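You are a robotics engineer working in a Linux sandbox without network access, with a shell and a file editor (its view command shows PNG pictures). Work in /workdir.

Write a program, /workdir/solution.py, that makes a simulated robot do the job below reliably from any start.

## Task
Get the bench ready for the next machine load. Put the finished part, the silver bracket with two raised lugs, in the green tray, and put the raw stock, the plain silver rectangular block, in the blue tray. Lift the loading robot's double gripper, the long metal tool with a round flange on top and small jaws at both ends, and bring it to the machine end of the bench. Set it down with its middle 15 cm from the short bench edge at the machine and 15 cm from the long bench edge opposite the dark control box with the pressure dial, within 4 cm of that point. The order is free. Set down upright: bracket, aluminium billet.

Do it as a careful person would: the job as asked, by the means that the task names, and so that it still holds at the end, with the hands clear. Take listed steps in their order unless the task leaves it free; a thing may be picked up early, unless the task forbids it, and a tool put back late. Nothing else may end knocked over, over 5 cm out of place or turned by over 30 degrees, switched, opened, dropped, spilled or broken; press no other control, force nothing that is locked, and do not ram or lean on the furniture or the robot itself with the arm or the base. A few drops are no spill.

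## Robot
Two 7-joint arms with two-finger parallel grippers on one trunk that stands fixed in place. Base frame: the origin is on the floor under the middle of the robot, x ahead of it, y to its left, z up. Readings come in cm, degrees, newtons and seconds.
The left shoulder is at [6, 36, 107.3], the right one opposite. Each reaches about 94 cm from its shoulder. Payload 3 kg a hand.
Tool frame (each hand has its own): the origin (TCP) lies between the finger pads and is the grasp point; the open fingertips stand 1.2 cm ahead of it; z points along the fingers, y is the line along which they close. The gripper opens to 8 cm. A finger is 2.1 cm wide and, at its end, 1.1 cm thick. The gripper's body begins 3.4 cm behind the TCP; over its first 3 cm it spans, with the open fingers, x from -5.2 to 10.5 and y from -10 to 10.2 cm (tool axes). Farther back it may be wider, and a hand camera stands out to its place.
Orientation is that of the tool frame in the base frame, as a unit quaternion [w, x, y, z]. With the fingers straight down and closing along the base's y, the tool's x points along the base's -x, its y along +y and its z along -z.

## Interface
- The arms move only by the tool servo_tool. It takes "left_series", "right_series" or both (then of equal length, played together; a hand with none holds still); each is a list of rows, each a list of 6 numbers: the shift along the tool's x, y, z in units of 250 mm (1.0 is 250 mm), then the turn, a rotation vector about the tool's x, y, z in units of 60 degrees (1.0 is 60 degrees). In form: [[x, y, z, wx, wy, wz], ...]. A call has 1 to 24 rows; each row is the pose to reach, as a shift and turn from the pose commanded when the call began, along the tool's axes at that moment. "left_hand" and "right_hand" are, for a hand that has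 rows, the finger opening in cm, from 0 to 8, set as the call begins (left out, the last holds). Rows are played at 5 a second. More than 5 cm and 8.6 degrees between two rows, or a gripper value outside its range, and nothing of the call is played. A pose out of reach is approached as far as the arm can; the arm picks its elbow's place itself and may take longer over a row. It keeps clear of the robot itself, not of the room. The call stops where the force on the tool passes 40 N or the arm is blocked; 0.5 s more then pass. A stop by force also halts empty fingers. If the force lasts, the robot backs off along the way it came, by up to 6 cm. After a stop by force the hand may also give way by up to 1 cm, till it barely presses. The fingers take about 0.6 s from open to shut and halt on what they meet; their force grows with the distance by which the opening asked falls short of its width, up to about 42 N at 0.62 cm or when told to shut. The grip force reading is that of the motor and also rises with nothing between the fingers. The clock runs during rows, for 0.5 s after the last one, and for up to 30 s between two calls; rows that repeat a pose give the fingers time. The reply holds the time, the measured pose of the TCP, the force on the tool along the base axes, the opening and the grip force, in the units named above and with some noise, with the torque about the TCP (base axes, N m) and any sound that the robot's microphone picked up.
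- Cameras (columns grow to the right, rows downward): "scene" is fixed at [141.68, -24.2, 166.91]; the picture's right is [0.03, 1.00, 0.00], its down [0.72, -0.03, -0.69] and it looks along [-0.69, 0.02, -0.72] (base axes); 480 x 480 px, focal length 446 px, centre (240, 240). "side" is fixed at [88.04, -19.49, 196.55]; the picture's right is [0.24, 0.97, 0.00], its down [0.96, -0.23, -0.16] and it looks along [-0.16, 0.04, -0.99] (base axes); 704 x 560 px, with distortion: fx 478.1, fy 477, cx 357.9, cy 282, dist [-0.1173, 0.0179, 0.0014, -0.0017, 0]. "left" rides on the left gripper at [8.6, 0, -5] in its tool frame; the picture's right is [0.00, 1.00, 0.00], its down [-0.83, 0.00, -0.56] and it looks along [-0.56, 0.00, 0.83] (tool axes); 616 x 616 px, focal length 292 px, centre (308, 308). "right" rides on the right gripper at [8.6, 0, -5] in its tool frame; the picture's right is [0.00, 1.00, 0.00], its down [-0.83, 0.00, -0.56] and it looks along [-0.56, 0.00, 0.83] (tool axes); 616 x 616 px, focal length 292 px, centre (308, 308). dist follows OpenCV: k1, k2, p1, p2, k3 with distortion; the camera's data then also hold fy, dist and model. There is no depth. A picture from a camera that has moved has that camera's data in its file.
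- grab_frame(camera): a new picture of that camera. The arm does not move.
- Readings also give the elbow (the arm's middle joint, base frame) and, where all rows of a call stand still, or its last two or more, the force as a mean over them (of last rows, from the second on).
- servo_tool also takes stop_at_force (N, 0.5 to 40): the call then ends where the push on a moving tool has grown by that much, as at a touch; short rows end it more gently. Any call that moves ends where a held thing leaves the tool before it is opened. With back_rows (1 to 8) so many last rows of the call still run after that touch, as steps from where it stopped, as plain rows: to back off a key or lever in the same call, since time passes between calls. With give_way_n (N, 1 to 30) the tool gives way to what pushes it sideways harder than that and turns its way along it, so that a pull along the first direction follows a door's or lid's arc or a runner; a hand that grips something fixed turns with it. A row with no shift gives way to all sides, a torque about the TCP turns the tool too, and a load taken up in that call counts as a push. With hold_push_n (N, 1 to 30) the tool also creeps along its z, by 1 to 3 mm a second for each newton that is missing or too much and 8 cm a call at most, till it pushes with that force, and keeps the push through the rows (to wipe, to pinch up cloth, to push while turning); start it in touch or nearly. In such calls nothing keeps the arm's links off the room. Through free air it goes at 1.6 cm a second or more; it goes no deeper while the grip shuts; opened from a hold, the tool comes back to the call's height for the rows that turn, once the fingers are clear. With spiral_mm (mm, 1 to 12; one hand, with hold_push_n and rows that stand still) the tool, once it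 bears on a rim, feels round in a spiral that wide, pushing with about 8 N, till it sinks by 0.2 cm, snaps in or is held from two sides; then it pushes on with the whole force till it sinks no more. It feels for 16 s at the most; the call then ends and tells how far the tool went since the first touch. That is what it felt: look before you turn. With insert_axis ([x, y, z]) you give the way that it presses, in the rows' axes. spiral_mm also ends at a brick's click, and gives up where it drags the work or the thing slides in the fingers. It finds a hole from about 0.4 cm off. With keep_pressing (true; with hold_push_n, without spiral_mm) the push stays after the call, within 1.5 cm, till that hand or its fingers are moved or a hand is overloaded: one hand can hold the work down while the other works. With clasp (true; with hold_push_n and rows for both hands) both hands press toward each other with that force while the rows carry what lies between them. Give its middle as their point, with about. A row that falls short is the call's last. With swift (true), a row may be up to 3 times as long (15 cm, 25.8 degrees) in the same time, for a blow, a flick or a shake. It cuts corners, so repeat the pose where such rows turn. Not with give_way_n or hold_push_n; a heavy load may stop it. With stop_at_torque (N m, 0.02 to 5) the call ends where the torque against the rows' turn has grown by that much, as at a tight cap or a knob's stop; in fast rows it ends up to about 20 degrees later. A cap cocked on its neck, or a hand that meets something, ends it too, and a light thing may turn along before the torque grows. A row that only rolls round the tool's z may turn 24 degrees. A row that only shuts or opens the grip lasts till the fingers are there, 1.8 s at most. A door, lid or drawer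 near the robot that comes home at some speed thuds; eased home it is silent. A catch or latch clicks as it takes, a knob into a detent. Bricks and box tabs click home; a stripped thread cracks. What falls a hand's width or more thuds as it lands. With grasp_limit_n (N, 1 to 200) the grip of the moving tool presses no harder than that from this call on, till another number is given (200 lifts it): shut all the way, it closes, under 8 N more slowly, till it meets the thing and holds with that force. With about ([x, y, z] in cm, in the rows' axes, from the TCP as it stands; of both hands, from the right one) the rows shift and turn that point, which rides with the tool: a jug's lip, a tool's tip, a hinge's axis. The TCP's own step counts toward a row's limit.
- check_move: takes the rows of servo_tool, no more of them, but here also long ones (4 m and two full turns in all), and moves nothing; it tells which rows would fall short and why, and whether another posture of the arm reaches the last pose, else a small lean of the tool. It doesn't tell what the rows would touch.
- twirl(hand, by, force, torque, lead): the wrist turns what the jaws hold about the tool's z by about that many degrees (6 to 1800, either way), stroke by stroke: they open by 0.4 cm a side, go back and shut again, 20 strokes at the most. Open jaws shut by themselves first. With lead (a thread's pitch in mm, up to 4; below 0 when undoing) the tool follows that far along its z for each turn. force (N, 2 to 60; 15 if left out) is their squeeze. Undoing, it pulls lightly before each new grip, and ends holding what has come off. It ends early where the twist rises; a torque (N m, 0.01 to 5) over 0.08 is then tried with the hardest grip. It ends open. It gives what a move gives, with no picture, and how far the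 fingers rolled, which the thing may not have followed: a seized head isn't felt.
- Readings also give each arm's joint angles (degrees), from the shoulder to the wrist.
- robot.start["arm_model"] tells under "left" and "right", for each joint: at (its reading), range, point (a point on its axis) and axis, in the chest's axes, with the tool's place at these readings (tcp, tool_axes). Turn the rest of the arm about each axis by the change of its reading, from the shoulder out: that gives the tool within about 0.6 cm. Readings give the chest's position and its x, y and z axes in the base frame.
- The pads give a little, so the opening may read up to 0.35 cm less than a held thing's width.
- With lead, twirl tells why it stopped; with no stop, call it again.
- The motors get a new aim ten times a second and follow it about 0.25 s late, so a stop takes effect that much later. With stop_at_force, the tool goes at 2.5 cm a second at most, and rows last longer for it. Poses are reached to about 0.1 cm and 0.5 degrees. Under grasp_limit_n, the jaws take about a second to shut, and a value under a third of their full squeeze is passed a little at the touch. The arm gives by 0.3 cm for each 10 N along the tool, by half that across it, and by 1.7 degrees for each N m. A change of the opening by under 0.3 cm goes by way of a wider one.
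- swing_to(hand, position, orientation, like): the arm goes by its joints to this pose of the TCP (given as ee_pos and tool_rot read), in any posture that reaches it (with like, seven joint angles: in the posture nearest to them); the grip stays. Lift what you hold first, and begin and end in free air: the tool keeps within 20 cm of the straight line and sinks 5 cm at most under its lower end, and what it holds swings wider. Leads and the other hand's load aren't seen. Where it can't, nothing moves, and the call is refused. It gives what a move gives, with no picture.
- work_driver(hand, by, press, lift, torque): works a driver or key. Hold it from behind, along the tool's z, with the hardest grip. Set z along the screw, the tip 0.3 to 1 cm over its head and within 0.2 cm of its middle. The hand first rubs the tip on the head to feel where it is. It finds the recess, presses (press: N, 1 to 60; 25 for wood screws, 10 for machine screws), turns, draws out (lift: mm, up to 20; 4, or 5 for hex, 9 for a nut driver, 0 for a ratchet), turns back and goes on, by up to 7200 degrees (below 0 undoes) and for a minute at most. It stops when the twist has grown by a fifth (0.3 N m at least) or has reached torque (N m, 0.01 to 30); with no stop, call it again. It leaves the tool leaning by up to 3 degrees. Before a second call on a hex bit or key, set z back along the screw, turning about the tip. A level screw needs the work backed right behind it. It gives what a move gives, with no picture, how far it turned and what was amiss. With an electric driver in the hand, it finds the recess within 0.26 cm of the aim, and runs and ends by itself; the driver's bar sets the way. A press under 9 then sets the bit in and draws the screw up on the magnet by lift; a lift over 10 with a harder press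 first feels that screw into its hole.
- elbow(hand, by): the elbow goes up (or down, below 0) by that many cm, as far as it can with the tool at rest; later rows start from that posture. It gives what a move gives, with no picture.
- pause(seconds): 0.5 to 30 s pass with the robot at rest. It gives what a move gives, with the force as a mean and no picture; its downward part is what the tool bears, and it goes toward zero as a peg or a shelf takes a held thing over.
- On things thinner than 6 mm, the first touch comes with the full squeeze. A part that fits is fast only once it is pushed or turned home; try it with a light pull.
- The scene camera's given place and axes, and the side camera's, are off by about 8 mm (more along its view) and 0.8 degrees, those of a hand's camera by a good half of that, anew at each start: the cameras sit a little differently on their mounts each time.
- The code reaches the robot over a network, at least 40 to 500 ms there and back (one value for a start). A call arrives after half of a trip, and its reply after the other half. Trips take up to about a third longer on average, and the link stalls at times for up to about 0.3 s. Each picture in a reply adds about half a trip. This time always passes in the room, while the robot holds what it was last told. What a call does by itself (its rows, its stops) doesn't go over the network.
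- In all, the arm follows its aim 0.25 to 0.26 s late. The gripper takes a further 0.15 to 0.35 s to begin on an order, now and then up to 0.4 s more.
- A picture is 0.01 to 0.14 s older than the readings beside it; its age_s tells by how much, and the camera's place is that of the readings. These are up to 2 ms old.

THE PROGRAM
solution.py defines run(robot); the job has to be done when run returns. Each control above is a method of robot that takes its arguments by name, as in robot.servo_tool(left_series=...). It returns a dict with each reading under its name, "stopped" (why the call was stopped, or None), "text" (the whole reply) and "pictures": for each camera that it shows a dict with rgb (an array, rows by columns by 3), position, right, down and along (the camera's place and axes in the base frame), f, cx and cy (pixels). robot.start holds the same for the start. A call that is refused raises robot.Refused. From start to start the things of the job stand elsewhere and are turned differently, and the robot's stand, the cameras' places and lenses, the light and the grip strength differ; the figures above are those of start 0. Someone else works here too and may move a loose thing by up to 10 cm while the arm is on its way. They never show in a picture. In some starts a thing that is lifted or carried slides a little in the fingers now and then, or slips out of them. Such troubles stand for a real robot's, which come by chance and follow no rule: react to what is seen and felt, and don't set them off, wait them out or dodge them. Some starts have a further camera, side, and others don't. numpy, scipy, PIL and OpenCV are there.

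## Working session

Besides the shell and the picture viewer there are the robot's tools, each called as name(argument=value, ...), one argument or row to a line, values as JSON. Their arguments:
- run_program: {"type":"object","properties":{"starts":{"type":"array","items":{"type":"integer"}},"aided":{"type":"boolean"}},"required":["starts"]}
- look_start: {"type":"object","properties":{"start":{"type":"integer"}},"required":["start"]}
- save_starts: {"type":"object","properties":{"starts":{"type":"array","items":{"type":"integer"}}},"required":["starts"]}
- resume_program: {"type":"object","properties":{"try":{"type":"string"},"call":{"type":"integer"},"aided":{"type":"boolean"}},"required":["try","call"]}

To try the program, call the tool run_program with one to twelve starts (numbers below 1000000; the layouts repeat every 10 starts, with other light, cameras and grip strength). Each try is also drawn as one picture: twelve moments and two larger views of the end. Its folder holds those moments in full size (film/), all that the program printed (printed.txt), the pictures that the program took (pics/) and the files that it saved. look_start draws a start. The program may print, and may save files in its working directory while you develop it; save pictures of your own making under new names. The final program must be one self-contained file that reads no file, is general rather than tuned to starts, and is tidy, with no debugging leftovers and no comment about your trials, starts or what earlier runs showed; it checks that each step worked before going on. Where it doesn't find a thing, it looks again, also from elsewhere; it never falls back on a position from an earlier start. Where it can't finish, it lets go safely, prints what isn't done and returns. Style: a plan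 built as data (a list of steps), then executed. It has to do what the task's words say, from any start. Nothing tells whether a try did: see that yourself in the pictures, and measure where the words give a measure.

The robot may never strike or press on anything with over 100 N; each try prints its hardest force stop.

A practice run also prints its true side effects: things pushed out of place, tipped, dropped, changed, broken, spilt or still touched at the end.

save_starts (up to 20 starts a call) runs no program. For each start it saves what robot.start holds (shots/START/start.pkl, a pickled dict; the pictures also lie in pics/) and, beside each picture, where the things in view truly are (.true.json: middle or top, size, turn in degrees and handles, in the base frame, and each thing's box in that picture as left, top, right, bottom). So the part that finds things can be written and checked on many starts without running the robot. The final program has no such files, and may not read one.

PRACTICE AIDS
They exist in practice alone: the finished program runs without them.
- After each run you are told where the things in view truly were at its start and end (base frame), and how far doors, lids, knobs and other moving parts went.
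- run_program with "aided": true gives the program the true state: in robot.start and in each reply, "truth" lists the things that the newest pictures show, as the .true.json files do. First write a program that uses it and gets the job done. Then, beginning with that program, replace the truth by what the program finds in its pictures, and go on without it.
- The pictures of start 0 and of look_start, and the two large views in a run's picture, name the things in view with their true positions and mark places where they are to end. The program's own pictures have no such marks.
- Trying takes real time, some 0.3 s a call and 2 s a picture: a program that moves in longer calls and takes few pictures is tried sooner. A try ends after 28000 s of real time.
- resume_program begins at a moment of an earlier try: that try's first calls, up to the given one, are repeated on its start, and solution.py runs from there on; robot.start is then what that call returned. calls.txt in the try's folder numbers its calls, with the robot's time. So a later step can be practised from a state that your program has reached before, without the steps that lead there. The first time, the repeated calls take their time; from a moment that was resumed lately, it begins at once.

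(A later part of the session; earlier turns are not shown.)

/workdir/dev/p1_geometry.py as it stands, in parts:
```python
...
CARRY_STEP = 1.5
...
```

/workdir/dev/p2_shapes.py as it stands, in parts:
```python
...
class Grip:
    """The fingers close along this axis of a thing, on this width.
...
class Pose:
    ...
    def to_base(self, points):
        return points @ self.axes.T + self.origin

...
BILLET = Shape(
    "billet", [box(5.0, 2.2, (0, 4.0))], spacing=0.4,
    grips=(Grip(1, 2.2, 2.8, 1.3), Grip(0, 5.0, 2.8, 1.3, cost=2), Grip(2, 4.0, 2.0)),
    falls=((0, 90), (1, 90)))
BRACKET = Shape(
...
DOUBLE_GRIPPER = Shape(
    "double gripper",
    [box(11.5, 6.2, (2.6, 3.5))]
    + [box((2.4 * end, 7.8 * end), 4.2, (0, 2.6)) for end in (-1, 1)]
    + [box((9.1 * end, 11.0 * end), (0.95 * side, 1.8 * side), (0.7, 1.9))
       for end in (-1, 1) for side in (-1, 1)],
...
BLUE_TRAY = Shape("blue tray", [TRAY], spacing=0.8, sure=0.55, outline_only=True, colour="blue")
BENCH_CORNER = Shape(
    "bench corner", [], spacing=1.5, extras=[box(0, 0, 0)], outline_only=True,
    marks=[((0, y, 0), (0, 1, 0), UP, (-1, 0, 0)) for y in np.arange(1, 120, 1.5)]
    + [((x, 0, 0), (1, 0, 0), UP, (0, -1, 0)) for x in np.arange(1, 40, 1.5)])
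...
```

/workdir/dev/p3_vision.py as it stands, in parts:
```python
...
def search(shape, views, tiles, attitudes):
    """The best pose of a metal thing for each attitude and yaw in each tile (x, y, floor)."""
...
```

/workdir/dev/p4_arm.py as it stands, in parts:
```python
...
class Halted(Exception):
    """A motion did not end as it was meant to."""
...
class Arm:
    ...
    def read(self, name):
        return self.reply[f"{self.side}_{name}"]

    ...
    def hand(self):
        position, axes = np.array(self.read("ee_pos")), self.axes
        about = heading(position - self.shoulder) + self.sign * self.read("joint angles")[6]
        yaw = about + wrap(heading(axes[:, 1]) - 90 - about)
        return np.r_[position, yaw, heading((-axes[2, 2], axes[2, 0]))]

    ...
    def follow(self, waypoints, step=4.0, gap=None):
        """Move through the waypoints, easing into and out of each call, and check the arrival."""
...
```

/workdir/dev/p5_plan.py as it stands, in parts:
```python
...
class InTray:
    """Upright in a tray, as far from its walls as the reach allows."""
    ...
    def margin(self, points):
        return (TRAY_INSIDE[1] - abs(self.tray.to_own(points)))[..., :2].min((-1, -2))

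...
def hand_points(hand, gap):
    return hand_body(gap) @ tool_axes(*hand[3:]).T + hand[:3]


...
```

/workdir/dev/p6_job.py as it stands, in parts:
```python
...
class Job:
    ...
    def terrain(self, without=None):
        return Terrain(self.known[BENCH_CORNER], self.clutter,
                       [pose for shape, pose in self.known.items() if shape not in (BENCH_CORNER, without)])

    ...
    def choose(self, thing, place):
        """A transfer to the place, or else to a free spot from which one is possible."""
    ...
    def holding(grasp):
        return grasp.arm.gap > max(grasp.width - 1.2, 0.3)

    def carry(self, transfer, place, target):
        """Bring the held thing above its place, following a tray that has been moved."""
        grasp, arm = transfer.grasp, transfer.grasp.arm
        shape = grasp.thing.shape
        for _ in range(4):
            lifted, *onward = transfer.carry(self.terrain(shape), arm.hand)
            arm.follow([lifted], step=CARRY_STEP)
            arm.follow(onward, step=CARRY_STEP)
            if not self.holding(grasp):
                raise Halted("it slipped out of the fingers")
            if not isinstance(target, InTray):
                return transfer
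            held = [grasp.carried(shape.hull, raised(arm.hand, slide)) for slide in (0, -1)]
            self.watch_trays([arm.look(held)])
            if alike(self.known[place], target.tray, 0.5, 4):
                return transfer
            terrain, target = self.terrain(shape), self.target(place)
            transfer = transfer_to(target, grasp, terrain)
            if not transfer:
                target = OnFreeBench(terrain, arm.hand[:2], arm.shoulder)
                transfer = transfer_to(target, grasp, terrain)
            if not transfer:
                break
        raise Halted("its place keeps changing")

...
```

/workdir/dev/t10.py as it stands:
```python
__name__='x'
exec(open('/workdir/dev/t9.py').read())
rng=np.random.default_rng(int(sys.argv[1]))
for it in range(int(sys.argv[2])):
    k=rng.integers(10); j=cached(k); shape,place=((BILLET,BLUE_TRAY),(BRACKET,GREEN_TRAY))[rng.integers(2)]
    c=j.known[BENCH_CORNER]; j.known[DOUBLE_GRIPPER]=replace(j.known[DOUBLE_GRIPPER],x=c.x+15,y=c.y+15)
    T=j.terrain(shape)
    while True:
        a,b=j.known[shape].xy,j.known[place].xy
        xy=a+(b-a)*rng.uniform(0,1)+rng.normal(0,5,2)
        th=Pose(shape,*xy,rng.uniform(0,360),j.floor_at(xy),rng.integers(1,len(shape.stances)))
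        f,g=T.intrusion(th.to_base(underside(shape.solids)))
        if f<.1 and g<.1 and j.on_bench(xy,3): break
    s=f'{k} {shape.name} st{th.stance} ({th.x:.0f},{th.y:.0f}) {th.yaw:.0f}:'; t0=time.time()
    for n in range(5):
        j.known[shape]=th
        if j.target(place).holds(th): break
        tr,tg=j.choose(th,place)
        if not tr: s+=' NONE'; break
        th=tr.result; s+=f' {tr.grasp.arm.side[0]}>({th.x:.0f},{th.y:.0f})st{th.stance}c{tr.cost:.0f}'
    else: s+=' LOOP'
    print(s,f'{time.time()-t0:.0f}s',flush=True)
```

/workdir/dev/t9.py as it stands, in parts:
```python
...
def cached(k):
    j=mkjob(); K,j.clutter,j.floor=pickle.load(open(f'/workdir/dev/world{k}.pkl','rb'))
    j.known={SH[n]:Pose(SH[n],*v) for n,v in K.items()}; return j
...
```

View /tmp/m.png

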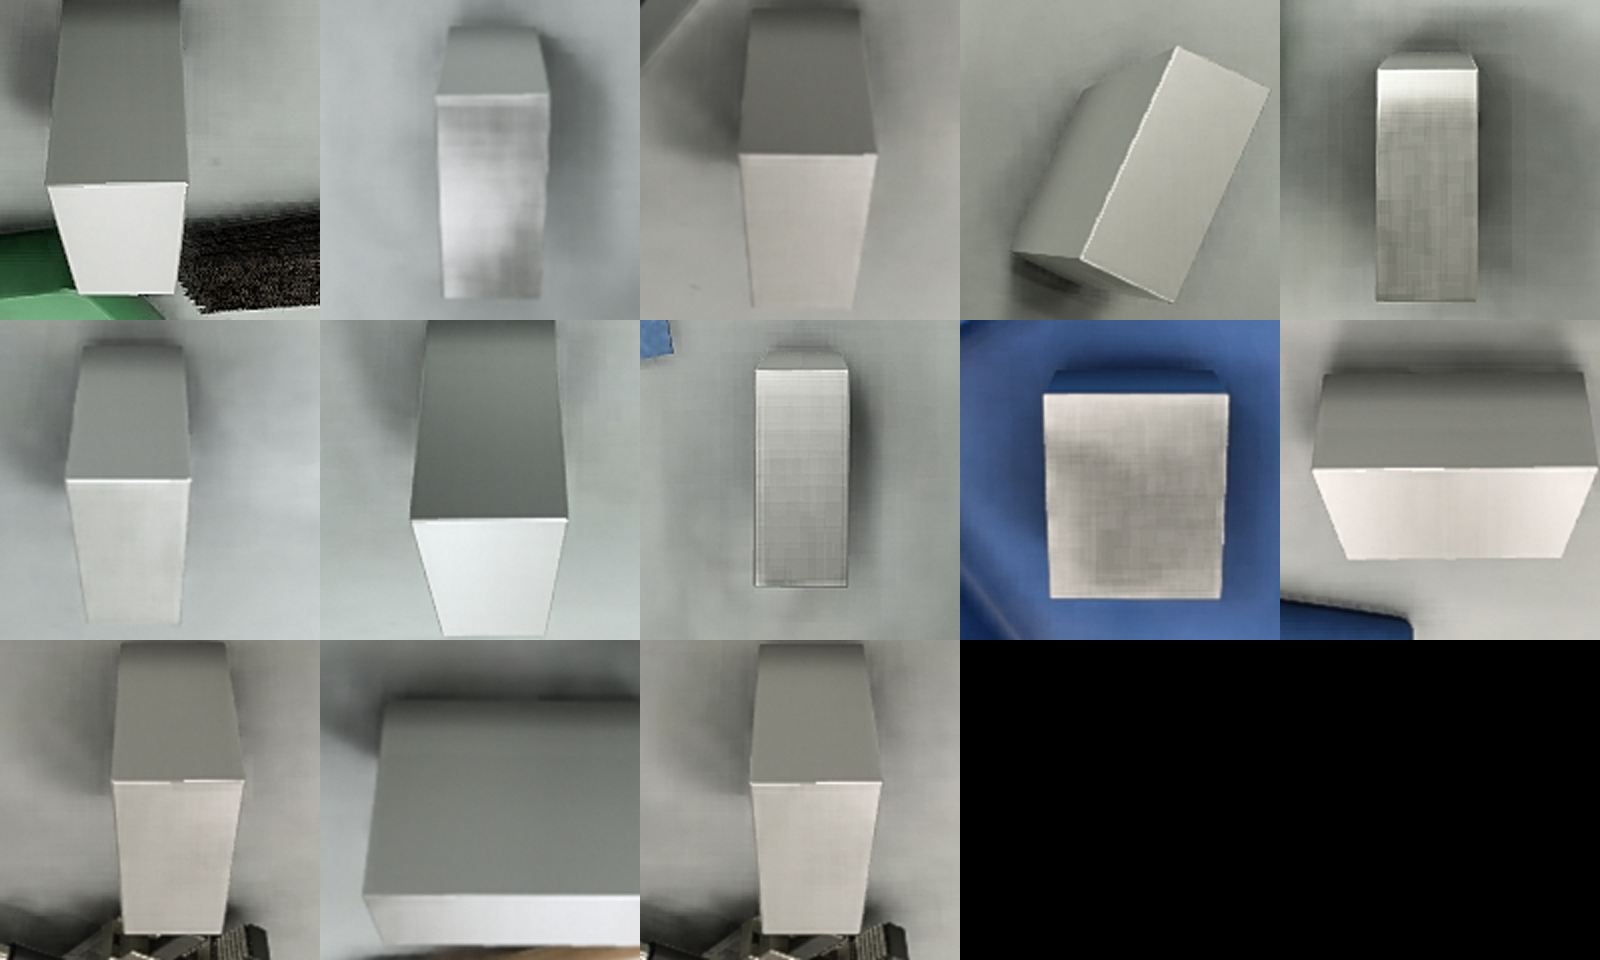

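```bash
cd /workdir && python3 - <<'E'
import glob,re,os
for f in sorted(glob.glob('runs/0*/debug.txt')):
    lines=open(f).read().split('\n')
    for i,l in enumerate(lines):
        m=re.match(r'(billet|bracket): stopped in row (\d+).*left the tool',l)
        if not m: continue
        ch=next((x for x in lines[i::-1] if ' choose ' in x),'')
        before=next((x for x in lines[i::-1] if 'still?' in x),'')
        after=next((x for x in lines[i:] if 'recognise' in x),'')
        g=re.search(r'w ([\d.]+) .*?pick \[(.*?)\]',ch)
        st=lambda x:(re.search(r'\(([-\d.]+),([-\d.]+)\) yaw (-?\d+) st (\d)',x) or [0,'?','?','?','?'])
        if st(before)[4]!='0': continue
        print(f[5:16],m[1],'row',m[2],'w',g and g[1],'tilt',g and g[2].split()[-1],st(before)[0],'->',st(after)[0])
E
```

```text
006_start30 billet row 1 w 2.2 tilt -25. (68.8,16.0) yaw 56 st 0 -> (68.8,16.0) yaw 56 st 0
006_start30 billet row 9 w 2.2 tilt -25. (68.8,16.1) yaw 56 st 0 -> (68.1,6.7) yaw 80 st 1
008_start36 billet row 2 w 2.2 tilt 22. (66.2,23.0) yaw -5 st 0 -> (67.0,23.1) yaw 167 st 0
011_start37 billet row 7 w 2.2 tilt 36. (66.2,7.8) yaw -6 st 0 -> (66.2,8.0) yaw -5 st 0
012_start33 bracket row 7 w 0.8 tilt -25. (63.2,-6.1) yaw 155 st 0 -> (63.4,-5.9) yaw 143 st 0
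012_start36 bracket row 1 w 0.8 tilt -25. (58.4,28.6) yaw 22 st 0 -> (57.1,28.4) yaw 13 st 0
012_start36 billet row 1 w 2.2 tilt 30. (66.1,23.0) yaw -5 st 0 -> (66.4,23.0) yaw -5 st 0
012_start36 billet row 13 w 2.2 tilt 30. (66.3,23.0) yaw -5 st 0 -> (68.6,14.2) yaw 164 st 0
013_start50 bracket row 7 w 0.8 tilt 0. (62.7,9.0) yaw 171 st 0 -> (62.7,9.2) yaw 171 st 0
013_start50 billet row 1 w 2.2 tilt -25. (68.8,16.1) yaw 56 st 0 -> (68.0,16.5) yaw 88 st 1
014_start34 billet row 15 w 2.2 tilt -12. (66.2,-41.6) yaw 149 st 0 -> (74.3,-50.5) yaw 100 st 1
014_start37 bracket row 7 w 0.8 tilt 12. (52.7,3.2) yaw 164 st 0 -> (53.5,2.9) yaw 160 st 0
015_start30 billet row 7 w 5.0 tilt -25. (68.8,15.9) yaw 56 st 0 -> (68.9,16.0) yaw 57 st 0
015_start30 bracket row 7 w 0.8 tilt 0. (62.7,8.9) yaw 171 st 0 -> (62.7,9.1) yaw 171 st 0
015_start33 bracket row 7 w 0.8 tilt 22. (57.8,6.4) yaw 136 st 0 -> (57.6,6.0) yaw 134 st 0
018_start2/ billet row 1 w 2.2 tilt -25. (53.4,-7.8) yaw 172 st 0 -> (54.9,-6.2) yaw 101 st 1
020_start34 billet row 7 w 2.2 tilt 12. (68.3,-23.0) yaw 163 st 0 -> (68.4,-22.3) yaw 161 st 1
020_start37 bracket row 7 w 0.8 tilt -12. (60.1,0.3) yaw 4 st 0 -> (61.3,-4.6) yaw 20 st 1
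```

```bash
cd /workdir && export OMP_NUM_THREADS=1 OPENBLAS_NUM_THREADS=1 && cat > /tmp/e.py <<'E'
import sys; sys.path.insert(0,'dev'); from ed import *
sub('p2','''    grips=(Grip(1, 2.2, 2.8, 1.3), Grip(0, 5.0, 2.8, 1.3, cost=2), Grip(2, 4.0, 2.0)),
''','''    grips=(Grip(1, 2.2, 2.0, 0.45), Grip(0, 5.0, 2.0, 0.45, cost=1), Grip(2, 4.0, 2.0),
           Grip(1, 2.2, 2.8, 1.3, cost=4), Grip(0, 5.0, 2.8, 1.3, cost=5)),
''')
sub('p6','''            lifted, *onward = transfer.carry(self.terrain(shape), arm.hand)
            arm.follow([lifted], step=CARRY_STEP)
            arm.follow(onward, step=CARRY_STEP)
            if not self.holding(grasp):
                raise Halted("it slipped out of the fingers")
''','''            lifted, *onward = transfer.carry(self.terrain(shape), arm.hand)
            for waypoints in ([lifted], onward):
                arm.follow(waypoints, step=CARRY_STEP)
                if not self.holding(grasp):
                    raise Halted("it slipped out of the fingers")
''')
E
python3 /tmp/e.py; cat > dev/t17.py <<'E'
__name__='x'
exec(open('/workdir/dev/t9.py').read())
for k in range(10):
    j=cached(k); c=j.known[BENCH_CORNER]; j.known[DOUBLE_GRIPPER]=replace(j.known[DOUBLE_GRIPPER],x=c.x+15,y=c.y+15)
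    t0=time.time(); tr,tg=j.choose(j.known[BILLET],BLUE_TRAY); g=tr.grasp
    print(k,g.arm.side,g.width,g.hand.round(1),tr.hand.round(1),'tips',round(hand_points(g.hand,g.opening)[:,2].min()-j.floor,2),f'{tr.cost:.1f}',type(tg).__name__,'margin %.1f'%InTray(j.known[BLUE_TRAY]).margin(tr.result.to_base(BILLET.hull)),f'{time.time()-t0:.1f}s')
E
python3 dev/t17.py; timeout 400 python3 dev/t10.py 3 24
```

```text
0 right 5.0 [ 68.8  15.9  87.  -34.  -25. ] [ 88.6 -52.7  87.5 -34.  -25. ] tips 0.38 7.5 InTray margin 4.7 2.0s
1 right 2.2 [ 58.1  -2.7  86.8 -46.  -12. ] [ 84.8 -52.3  87.3 -46.  -12. ] tips 0.44 3.8 InTray margin 5.2 3.0s
2 right 2.2 [ 53.3  -7.7  87.2 171.   42. ] [ 91.8 -48.4  87.8 171.   42. ] tips 0.46 5.5 InTray margin 5.7 1.9s
3 right 2.2 [ 75.6  -3.7  87.2 164.   42. ] [ 92.8 -45.7  87.8 164.   42. ] tips 0.4 5.7 InTray margin 5.2 1.6s
4 right 2.2 [ 68.4 -23.1  86.8 -17.  -12. ] [ 85.2 -54.4  87.4 -17.  -12. ] tips 0.25 4.6 InTray margin 4.7 2.0s
5 right 2.2 [ 51.4 -12.8  86.8 -50.  -12. ] [ 86.3 -44.   87.4 -50.  -12. ] tips 0.3 4.7 InTray margin 3.7 2.9s
6 right 2.2 [ 66.3  23.   87.1 175.   36. ] [ 87.3 -49.7  87.7 175.   36. ] tips 0.37 6.7 InTray margin 5.8 1.7s
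7 right 2.2 [ 66.3   7.9  87.  174.   30. ] [ 94.2 -41.7  87.4 174.   30. ] tips 0.54 7.1 InTray margin 3.4 2.0s
8 right 2.2 [ 52.6  17.8  87.1 192.   36. ] [ 94.7 -48.7  87.5 177.   36. ] tips 0.57 13.2 InTray margin 1.2 1.9s
9 right 2.2 [ 70.9 -16.5  87.2  98.   42. ] [ 93.5 -51.5  87.7 173.   42. ] tips 0.48 6.4 InTray margin 4.4 1.9s
8 billet st1 (66,-2) 34: r>(63,0)st1c35 l>(63,0)st0c11 r>(95,-50)st0c13 16s
4 bracket st1 (62,16) 141: l>(60,6)st0c19 r>(83,-27)st0c1 4s
4 bracket st1 (69,-14) 344: r>(66,-9)st1c39 l>(66,-9)st0c18 r>(84,-29)st0c1 10s
5 bracket st1 (87,-23) 321: r>(63,-24)st1c43 r>(63,-24)st0c18 r>(83,-24)st0c1 6s
2 bracket st1 (77,-17) 273: r>(60,-21)st0c19 r>(81,-17)st0c1 3s
5 billet st2 (59,-15) 173: r>(60,-15)st0c8 r>(87,-45)st0c4 4s
3 billet st2 (91,-30) 99: NONE 0s
5 billet st2 (64,-29) 283: r>(63,-30)st0c9 r>(86,-44)st0c5 4s
3 bracket st1 (67,-1) 70: r>(63,0)st1c42 l>(63,-3)st0c19 r>(89,-18)st0c3 13s
7 billet st1 (92,-36) 177: r>(72,-39)st1c60 r>(72,-39)st0c13 r>(93,-42)st0c8 8s
8 bracket st1 (81,-4) 254: r>(63,-3)st0c31 r>(81,-21)st0c0 2s
9 bracket st1 (85,-7) 241: r>(63,-3)st1c43 l>(63,-3)st0c18 r>(84,-13)st0c1 6s
0 bracket st1 (71,-2) 74: r>(60,0)st1c40 l>(60,0)st0c18 r>(80,-15)st0c0 9s
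6 billet st2 (74,-3) 141: r>(66,-6)st0c9 r>(86,-50)st0c4 5s
0 billet st1 (84,-19) 197: r>(72,-36)st0c38 r>(89,-53)st0c5 3s
9 bracket st1 (70,16) 114: l>(60,6)st0c29 r>(82,-14)st0c2 3s
5 bracket st1 (69,-2) 71: r>(66,-3)st0c30 r>(82,-22)st0c1 3s
6 bracket st1 (66,15) 122: l>(60,6)st1c40 r>(60,6)st0c18 r>(89,-15)st0c3 8s
9 billet st1 (88,-35) 149: r>(75,-36)st1c39 r>(72,-33)st0c14 r>(93,-52)st0c8 5s
8 bracket st1 (61,26) 276: l>(60,6)st0c20 r>(81,-21)st0c1 3s
8 bracket st1 (71,8) 150: l>(63,0)st0c29 r>(81,-21)st0c0 4s
9 bracket st1 (73,14) 95: l>(60,6)st0c31 r>(83,-13)st0c2 3s
9 bracket st1 (71,16) 202: l>(60,6)st0c20 r>(84,-12)st0c1 3s
4 bracket st1 (91,-26) 202: r>(63,-36)st1c44 r>(63,-36)st0c18 r>(83,-27)st0c1 6s
```

```bash
cd /workdir; ls; ls dev; cat build.sh; wc -l dev/p*.py dev/solution_run016.py; ls runs | tail -5
```

```text
a.txt
b.txt
build.sh
dev
m_hand.png
m_scene.png
m_side.png
mont.py
mont2.py
pics
runs
shots
solution.py
start0
tab.py
v.png
bak1
bak2
bak3
base.py
cal0.py
debug.py
ed.py
look1.py
mount20.pkl
mount21.pkl
mount22.pkl
mount23.pkl
mount24.pkl
mount25.pkl
mount26.pkl
mount27.pkl
mount28.pkl
mount29.pkl
p1_geometry.py
p2_shapes.py
p3_vision.py
p4_arm.py
p5_plan.py
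p6_job.py
slider.py
solution_run016.py
t1.py
t10.py
t11.py
t12.py
t13.py
t14.py
t15.py
t16.py
t17.py
t2.py
t3.py
t4.py
t5.py
t6.py
t7.py
t8.py
t9.py
tipper.py
tools.py
world0.pkl
world1.pkl
world2.pkl
world3.pkl
world4.pkl
world5.pkl
world6.pkl
world7.pkl
world8.pkl
world9.pkl
cd /workdir; cat dev/p[1-6]_*.py > solution.py; if [ "$1" = debug ]; then cat dev/debug.py >> solution.py; fi; python3 -c "import ast;ast.parse(open('solution.py').read())"; wc -l solution.py
    64 dev/p1_geometry.py
   144 dev/p2_shapes.py
   343 dev/p3_vision.py
   187 dev/p4_arm.py
   269 dev/p5_plan.py
   390 dev/p6_job.py
  1390 dev/solution_run016.py
  2787 total
020_start34
020_start36
020_start37
020_start50
020_start59
```

```bash
cd /workdir; for i in 1 2 3 4 5 6; do diff dev/bak2/p${i}_*.py dev/p${i}_*.py; done
```

```text
115c115,116
<     grips=(Grip(1, 2.2, 2.8, 1.3), Grip(0, 5.0, 2.8, 1.3, cost=2), Grip(2, 4.0, 2.0)),
---
>     grips=(Grip(1, 2.2, 2.0, 0.45), Grip(0, 5.0, 2.0, 0.45, cost=1), Grip(2, 4.0, 2.0),
>            Grip(1, 2.2, 2.8, 1.3, cost=4), Grip(0, 5.0, 2.8, 1.3, cost=5)),
184c184
<     for option in sorted(options, key=lambda option: option.cost)[:40]:
---
>     for option in sorted(options, key=lambda option: option.cost)[:48]:
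209c209
<                    for hand, opening, extra in variants(np.r_[position, yaw, tilt], grip.width, hull)
---
>                    for hand, opening, extra in variants(np.r_[position, yaw, tilt], grip.width, thing)
215c215
< def variants(hand, width, hull):
---
> def variants(hand, width, thing):
217c217,218
<     ahead = turn(2, hand[3])[:, 0]
---
>     hull = thing.to_base(thing.shape.hull)
>     ahead, across, _ = turn(2, hand[3]).T
219c220,223
<     openings = ((min(width + 3, 8), 0), (np.clip(width + 1.6, 2.8, 8), 2))
---
>     wide, narrow = min(width + 3, 8), np.clip(width + 1.6, 2.8, 8)
>     fits = [(opening, 0, skew, cost + abs(skew)) for opening, cost in ((wide, 0), (narrow, 2))
>             for skew in (0, -15, 15)]
>     fits += [(narrow, shift, 0, 12) for shift in (-0.45, 0.45) if not thing.upright]
222,224c226,228
<     for (opening, cost), aside, rise, skew in itertools.product(openings, asides, rises, (0, -15, 15)):
<         yield (hand + np.r_[aside * ahead + rise * UP, skew, 0], opening,
<                cost + 6 * abs(aside) + 9 * rise + abs(skew))
---
>     for (opening, shift, skew, cost), aside, rise in itertools.product(fits, asides, rises):
>         yield (hand + np.r_[aside * ahead + shift * across + rise * UP, skew, 0], opening,
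>                cost + 6 * abs(aside) + 9 * rise)
30c30,31
<         home = np.array([42.0, 44.0 * arm.sign, self.floor + 32, 0, 0])
---
>         """Draw the hand straight back from in front of its shoulder, so the elbow does not swing out."""
>         home = np.array([43.0, 43.0 * arm.sign, self.floor + 32, 0, 0])
32c33
<             self.travel(arm, home)
---
>             self.travel(arm, home + (13, 2 * arm.sign, 0, 0, 0))
33a35
>             arm.follow([home])
268,271c270,273
<             arm.follow([lifted], step=CARRY_STEP)
<             arm.follow(onward, step=CARRY_STEP)
<             if not self.holding(grasp):
<                 raise Halted("it slipped out of the fingers")
---
>             for waypoints in ([lifted], onward):
>                 arm.follow(waypoints, step=CARRY_STEP)
>                 if not self.holding(grasp):
>                     raise Halted("it slipped out of the fingers")
```

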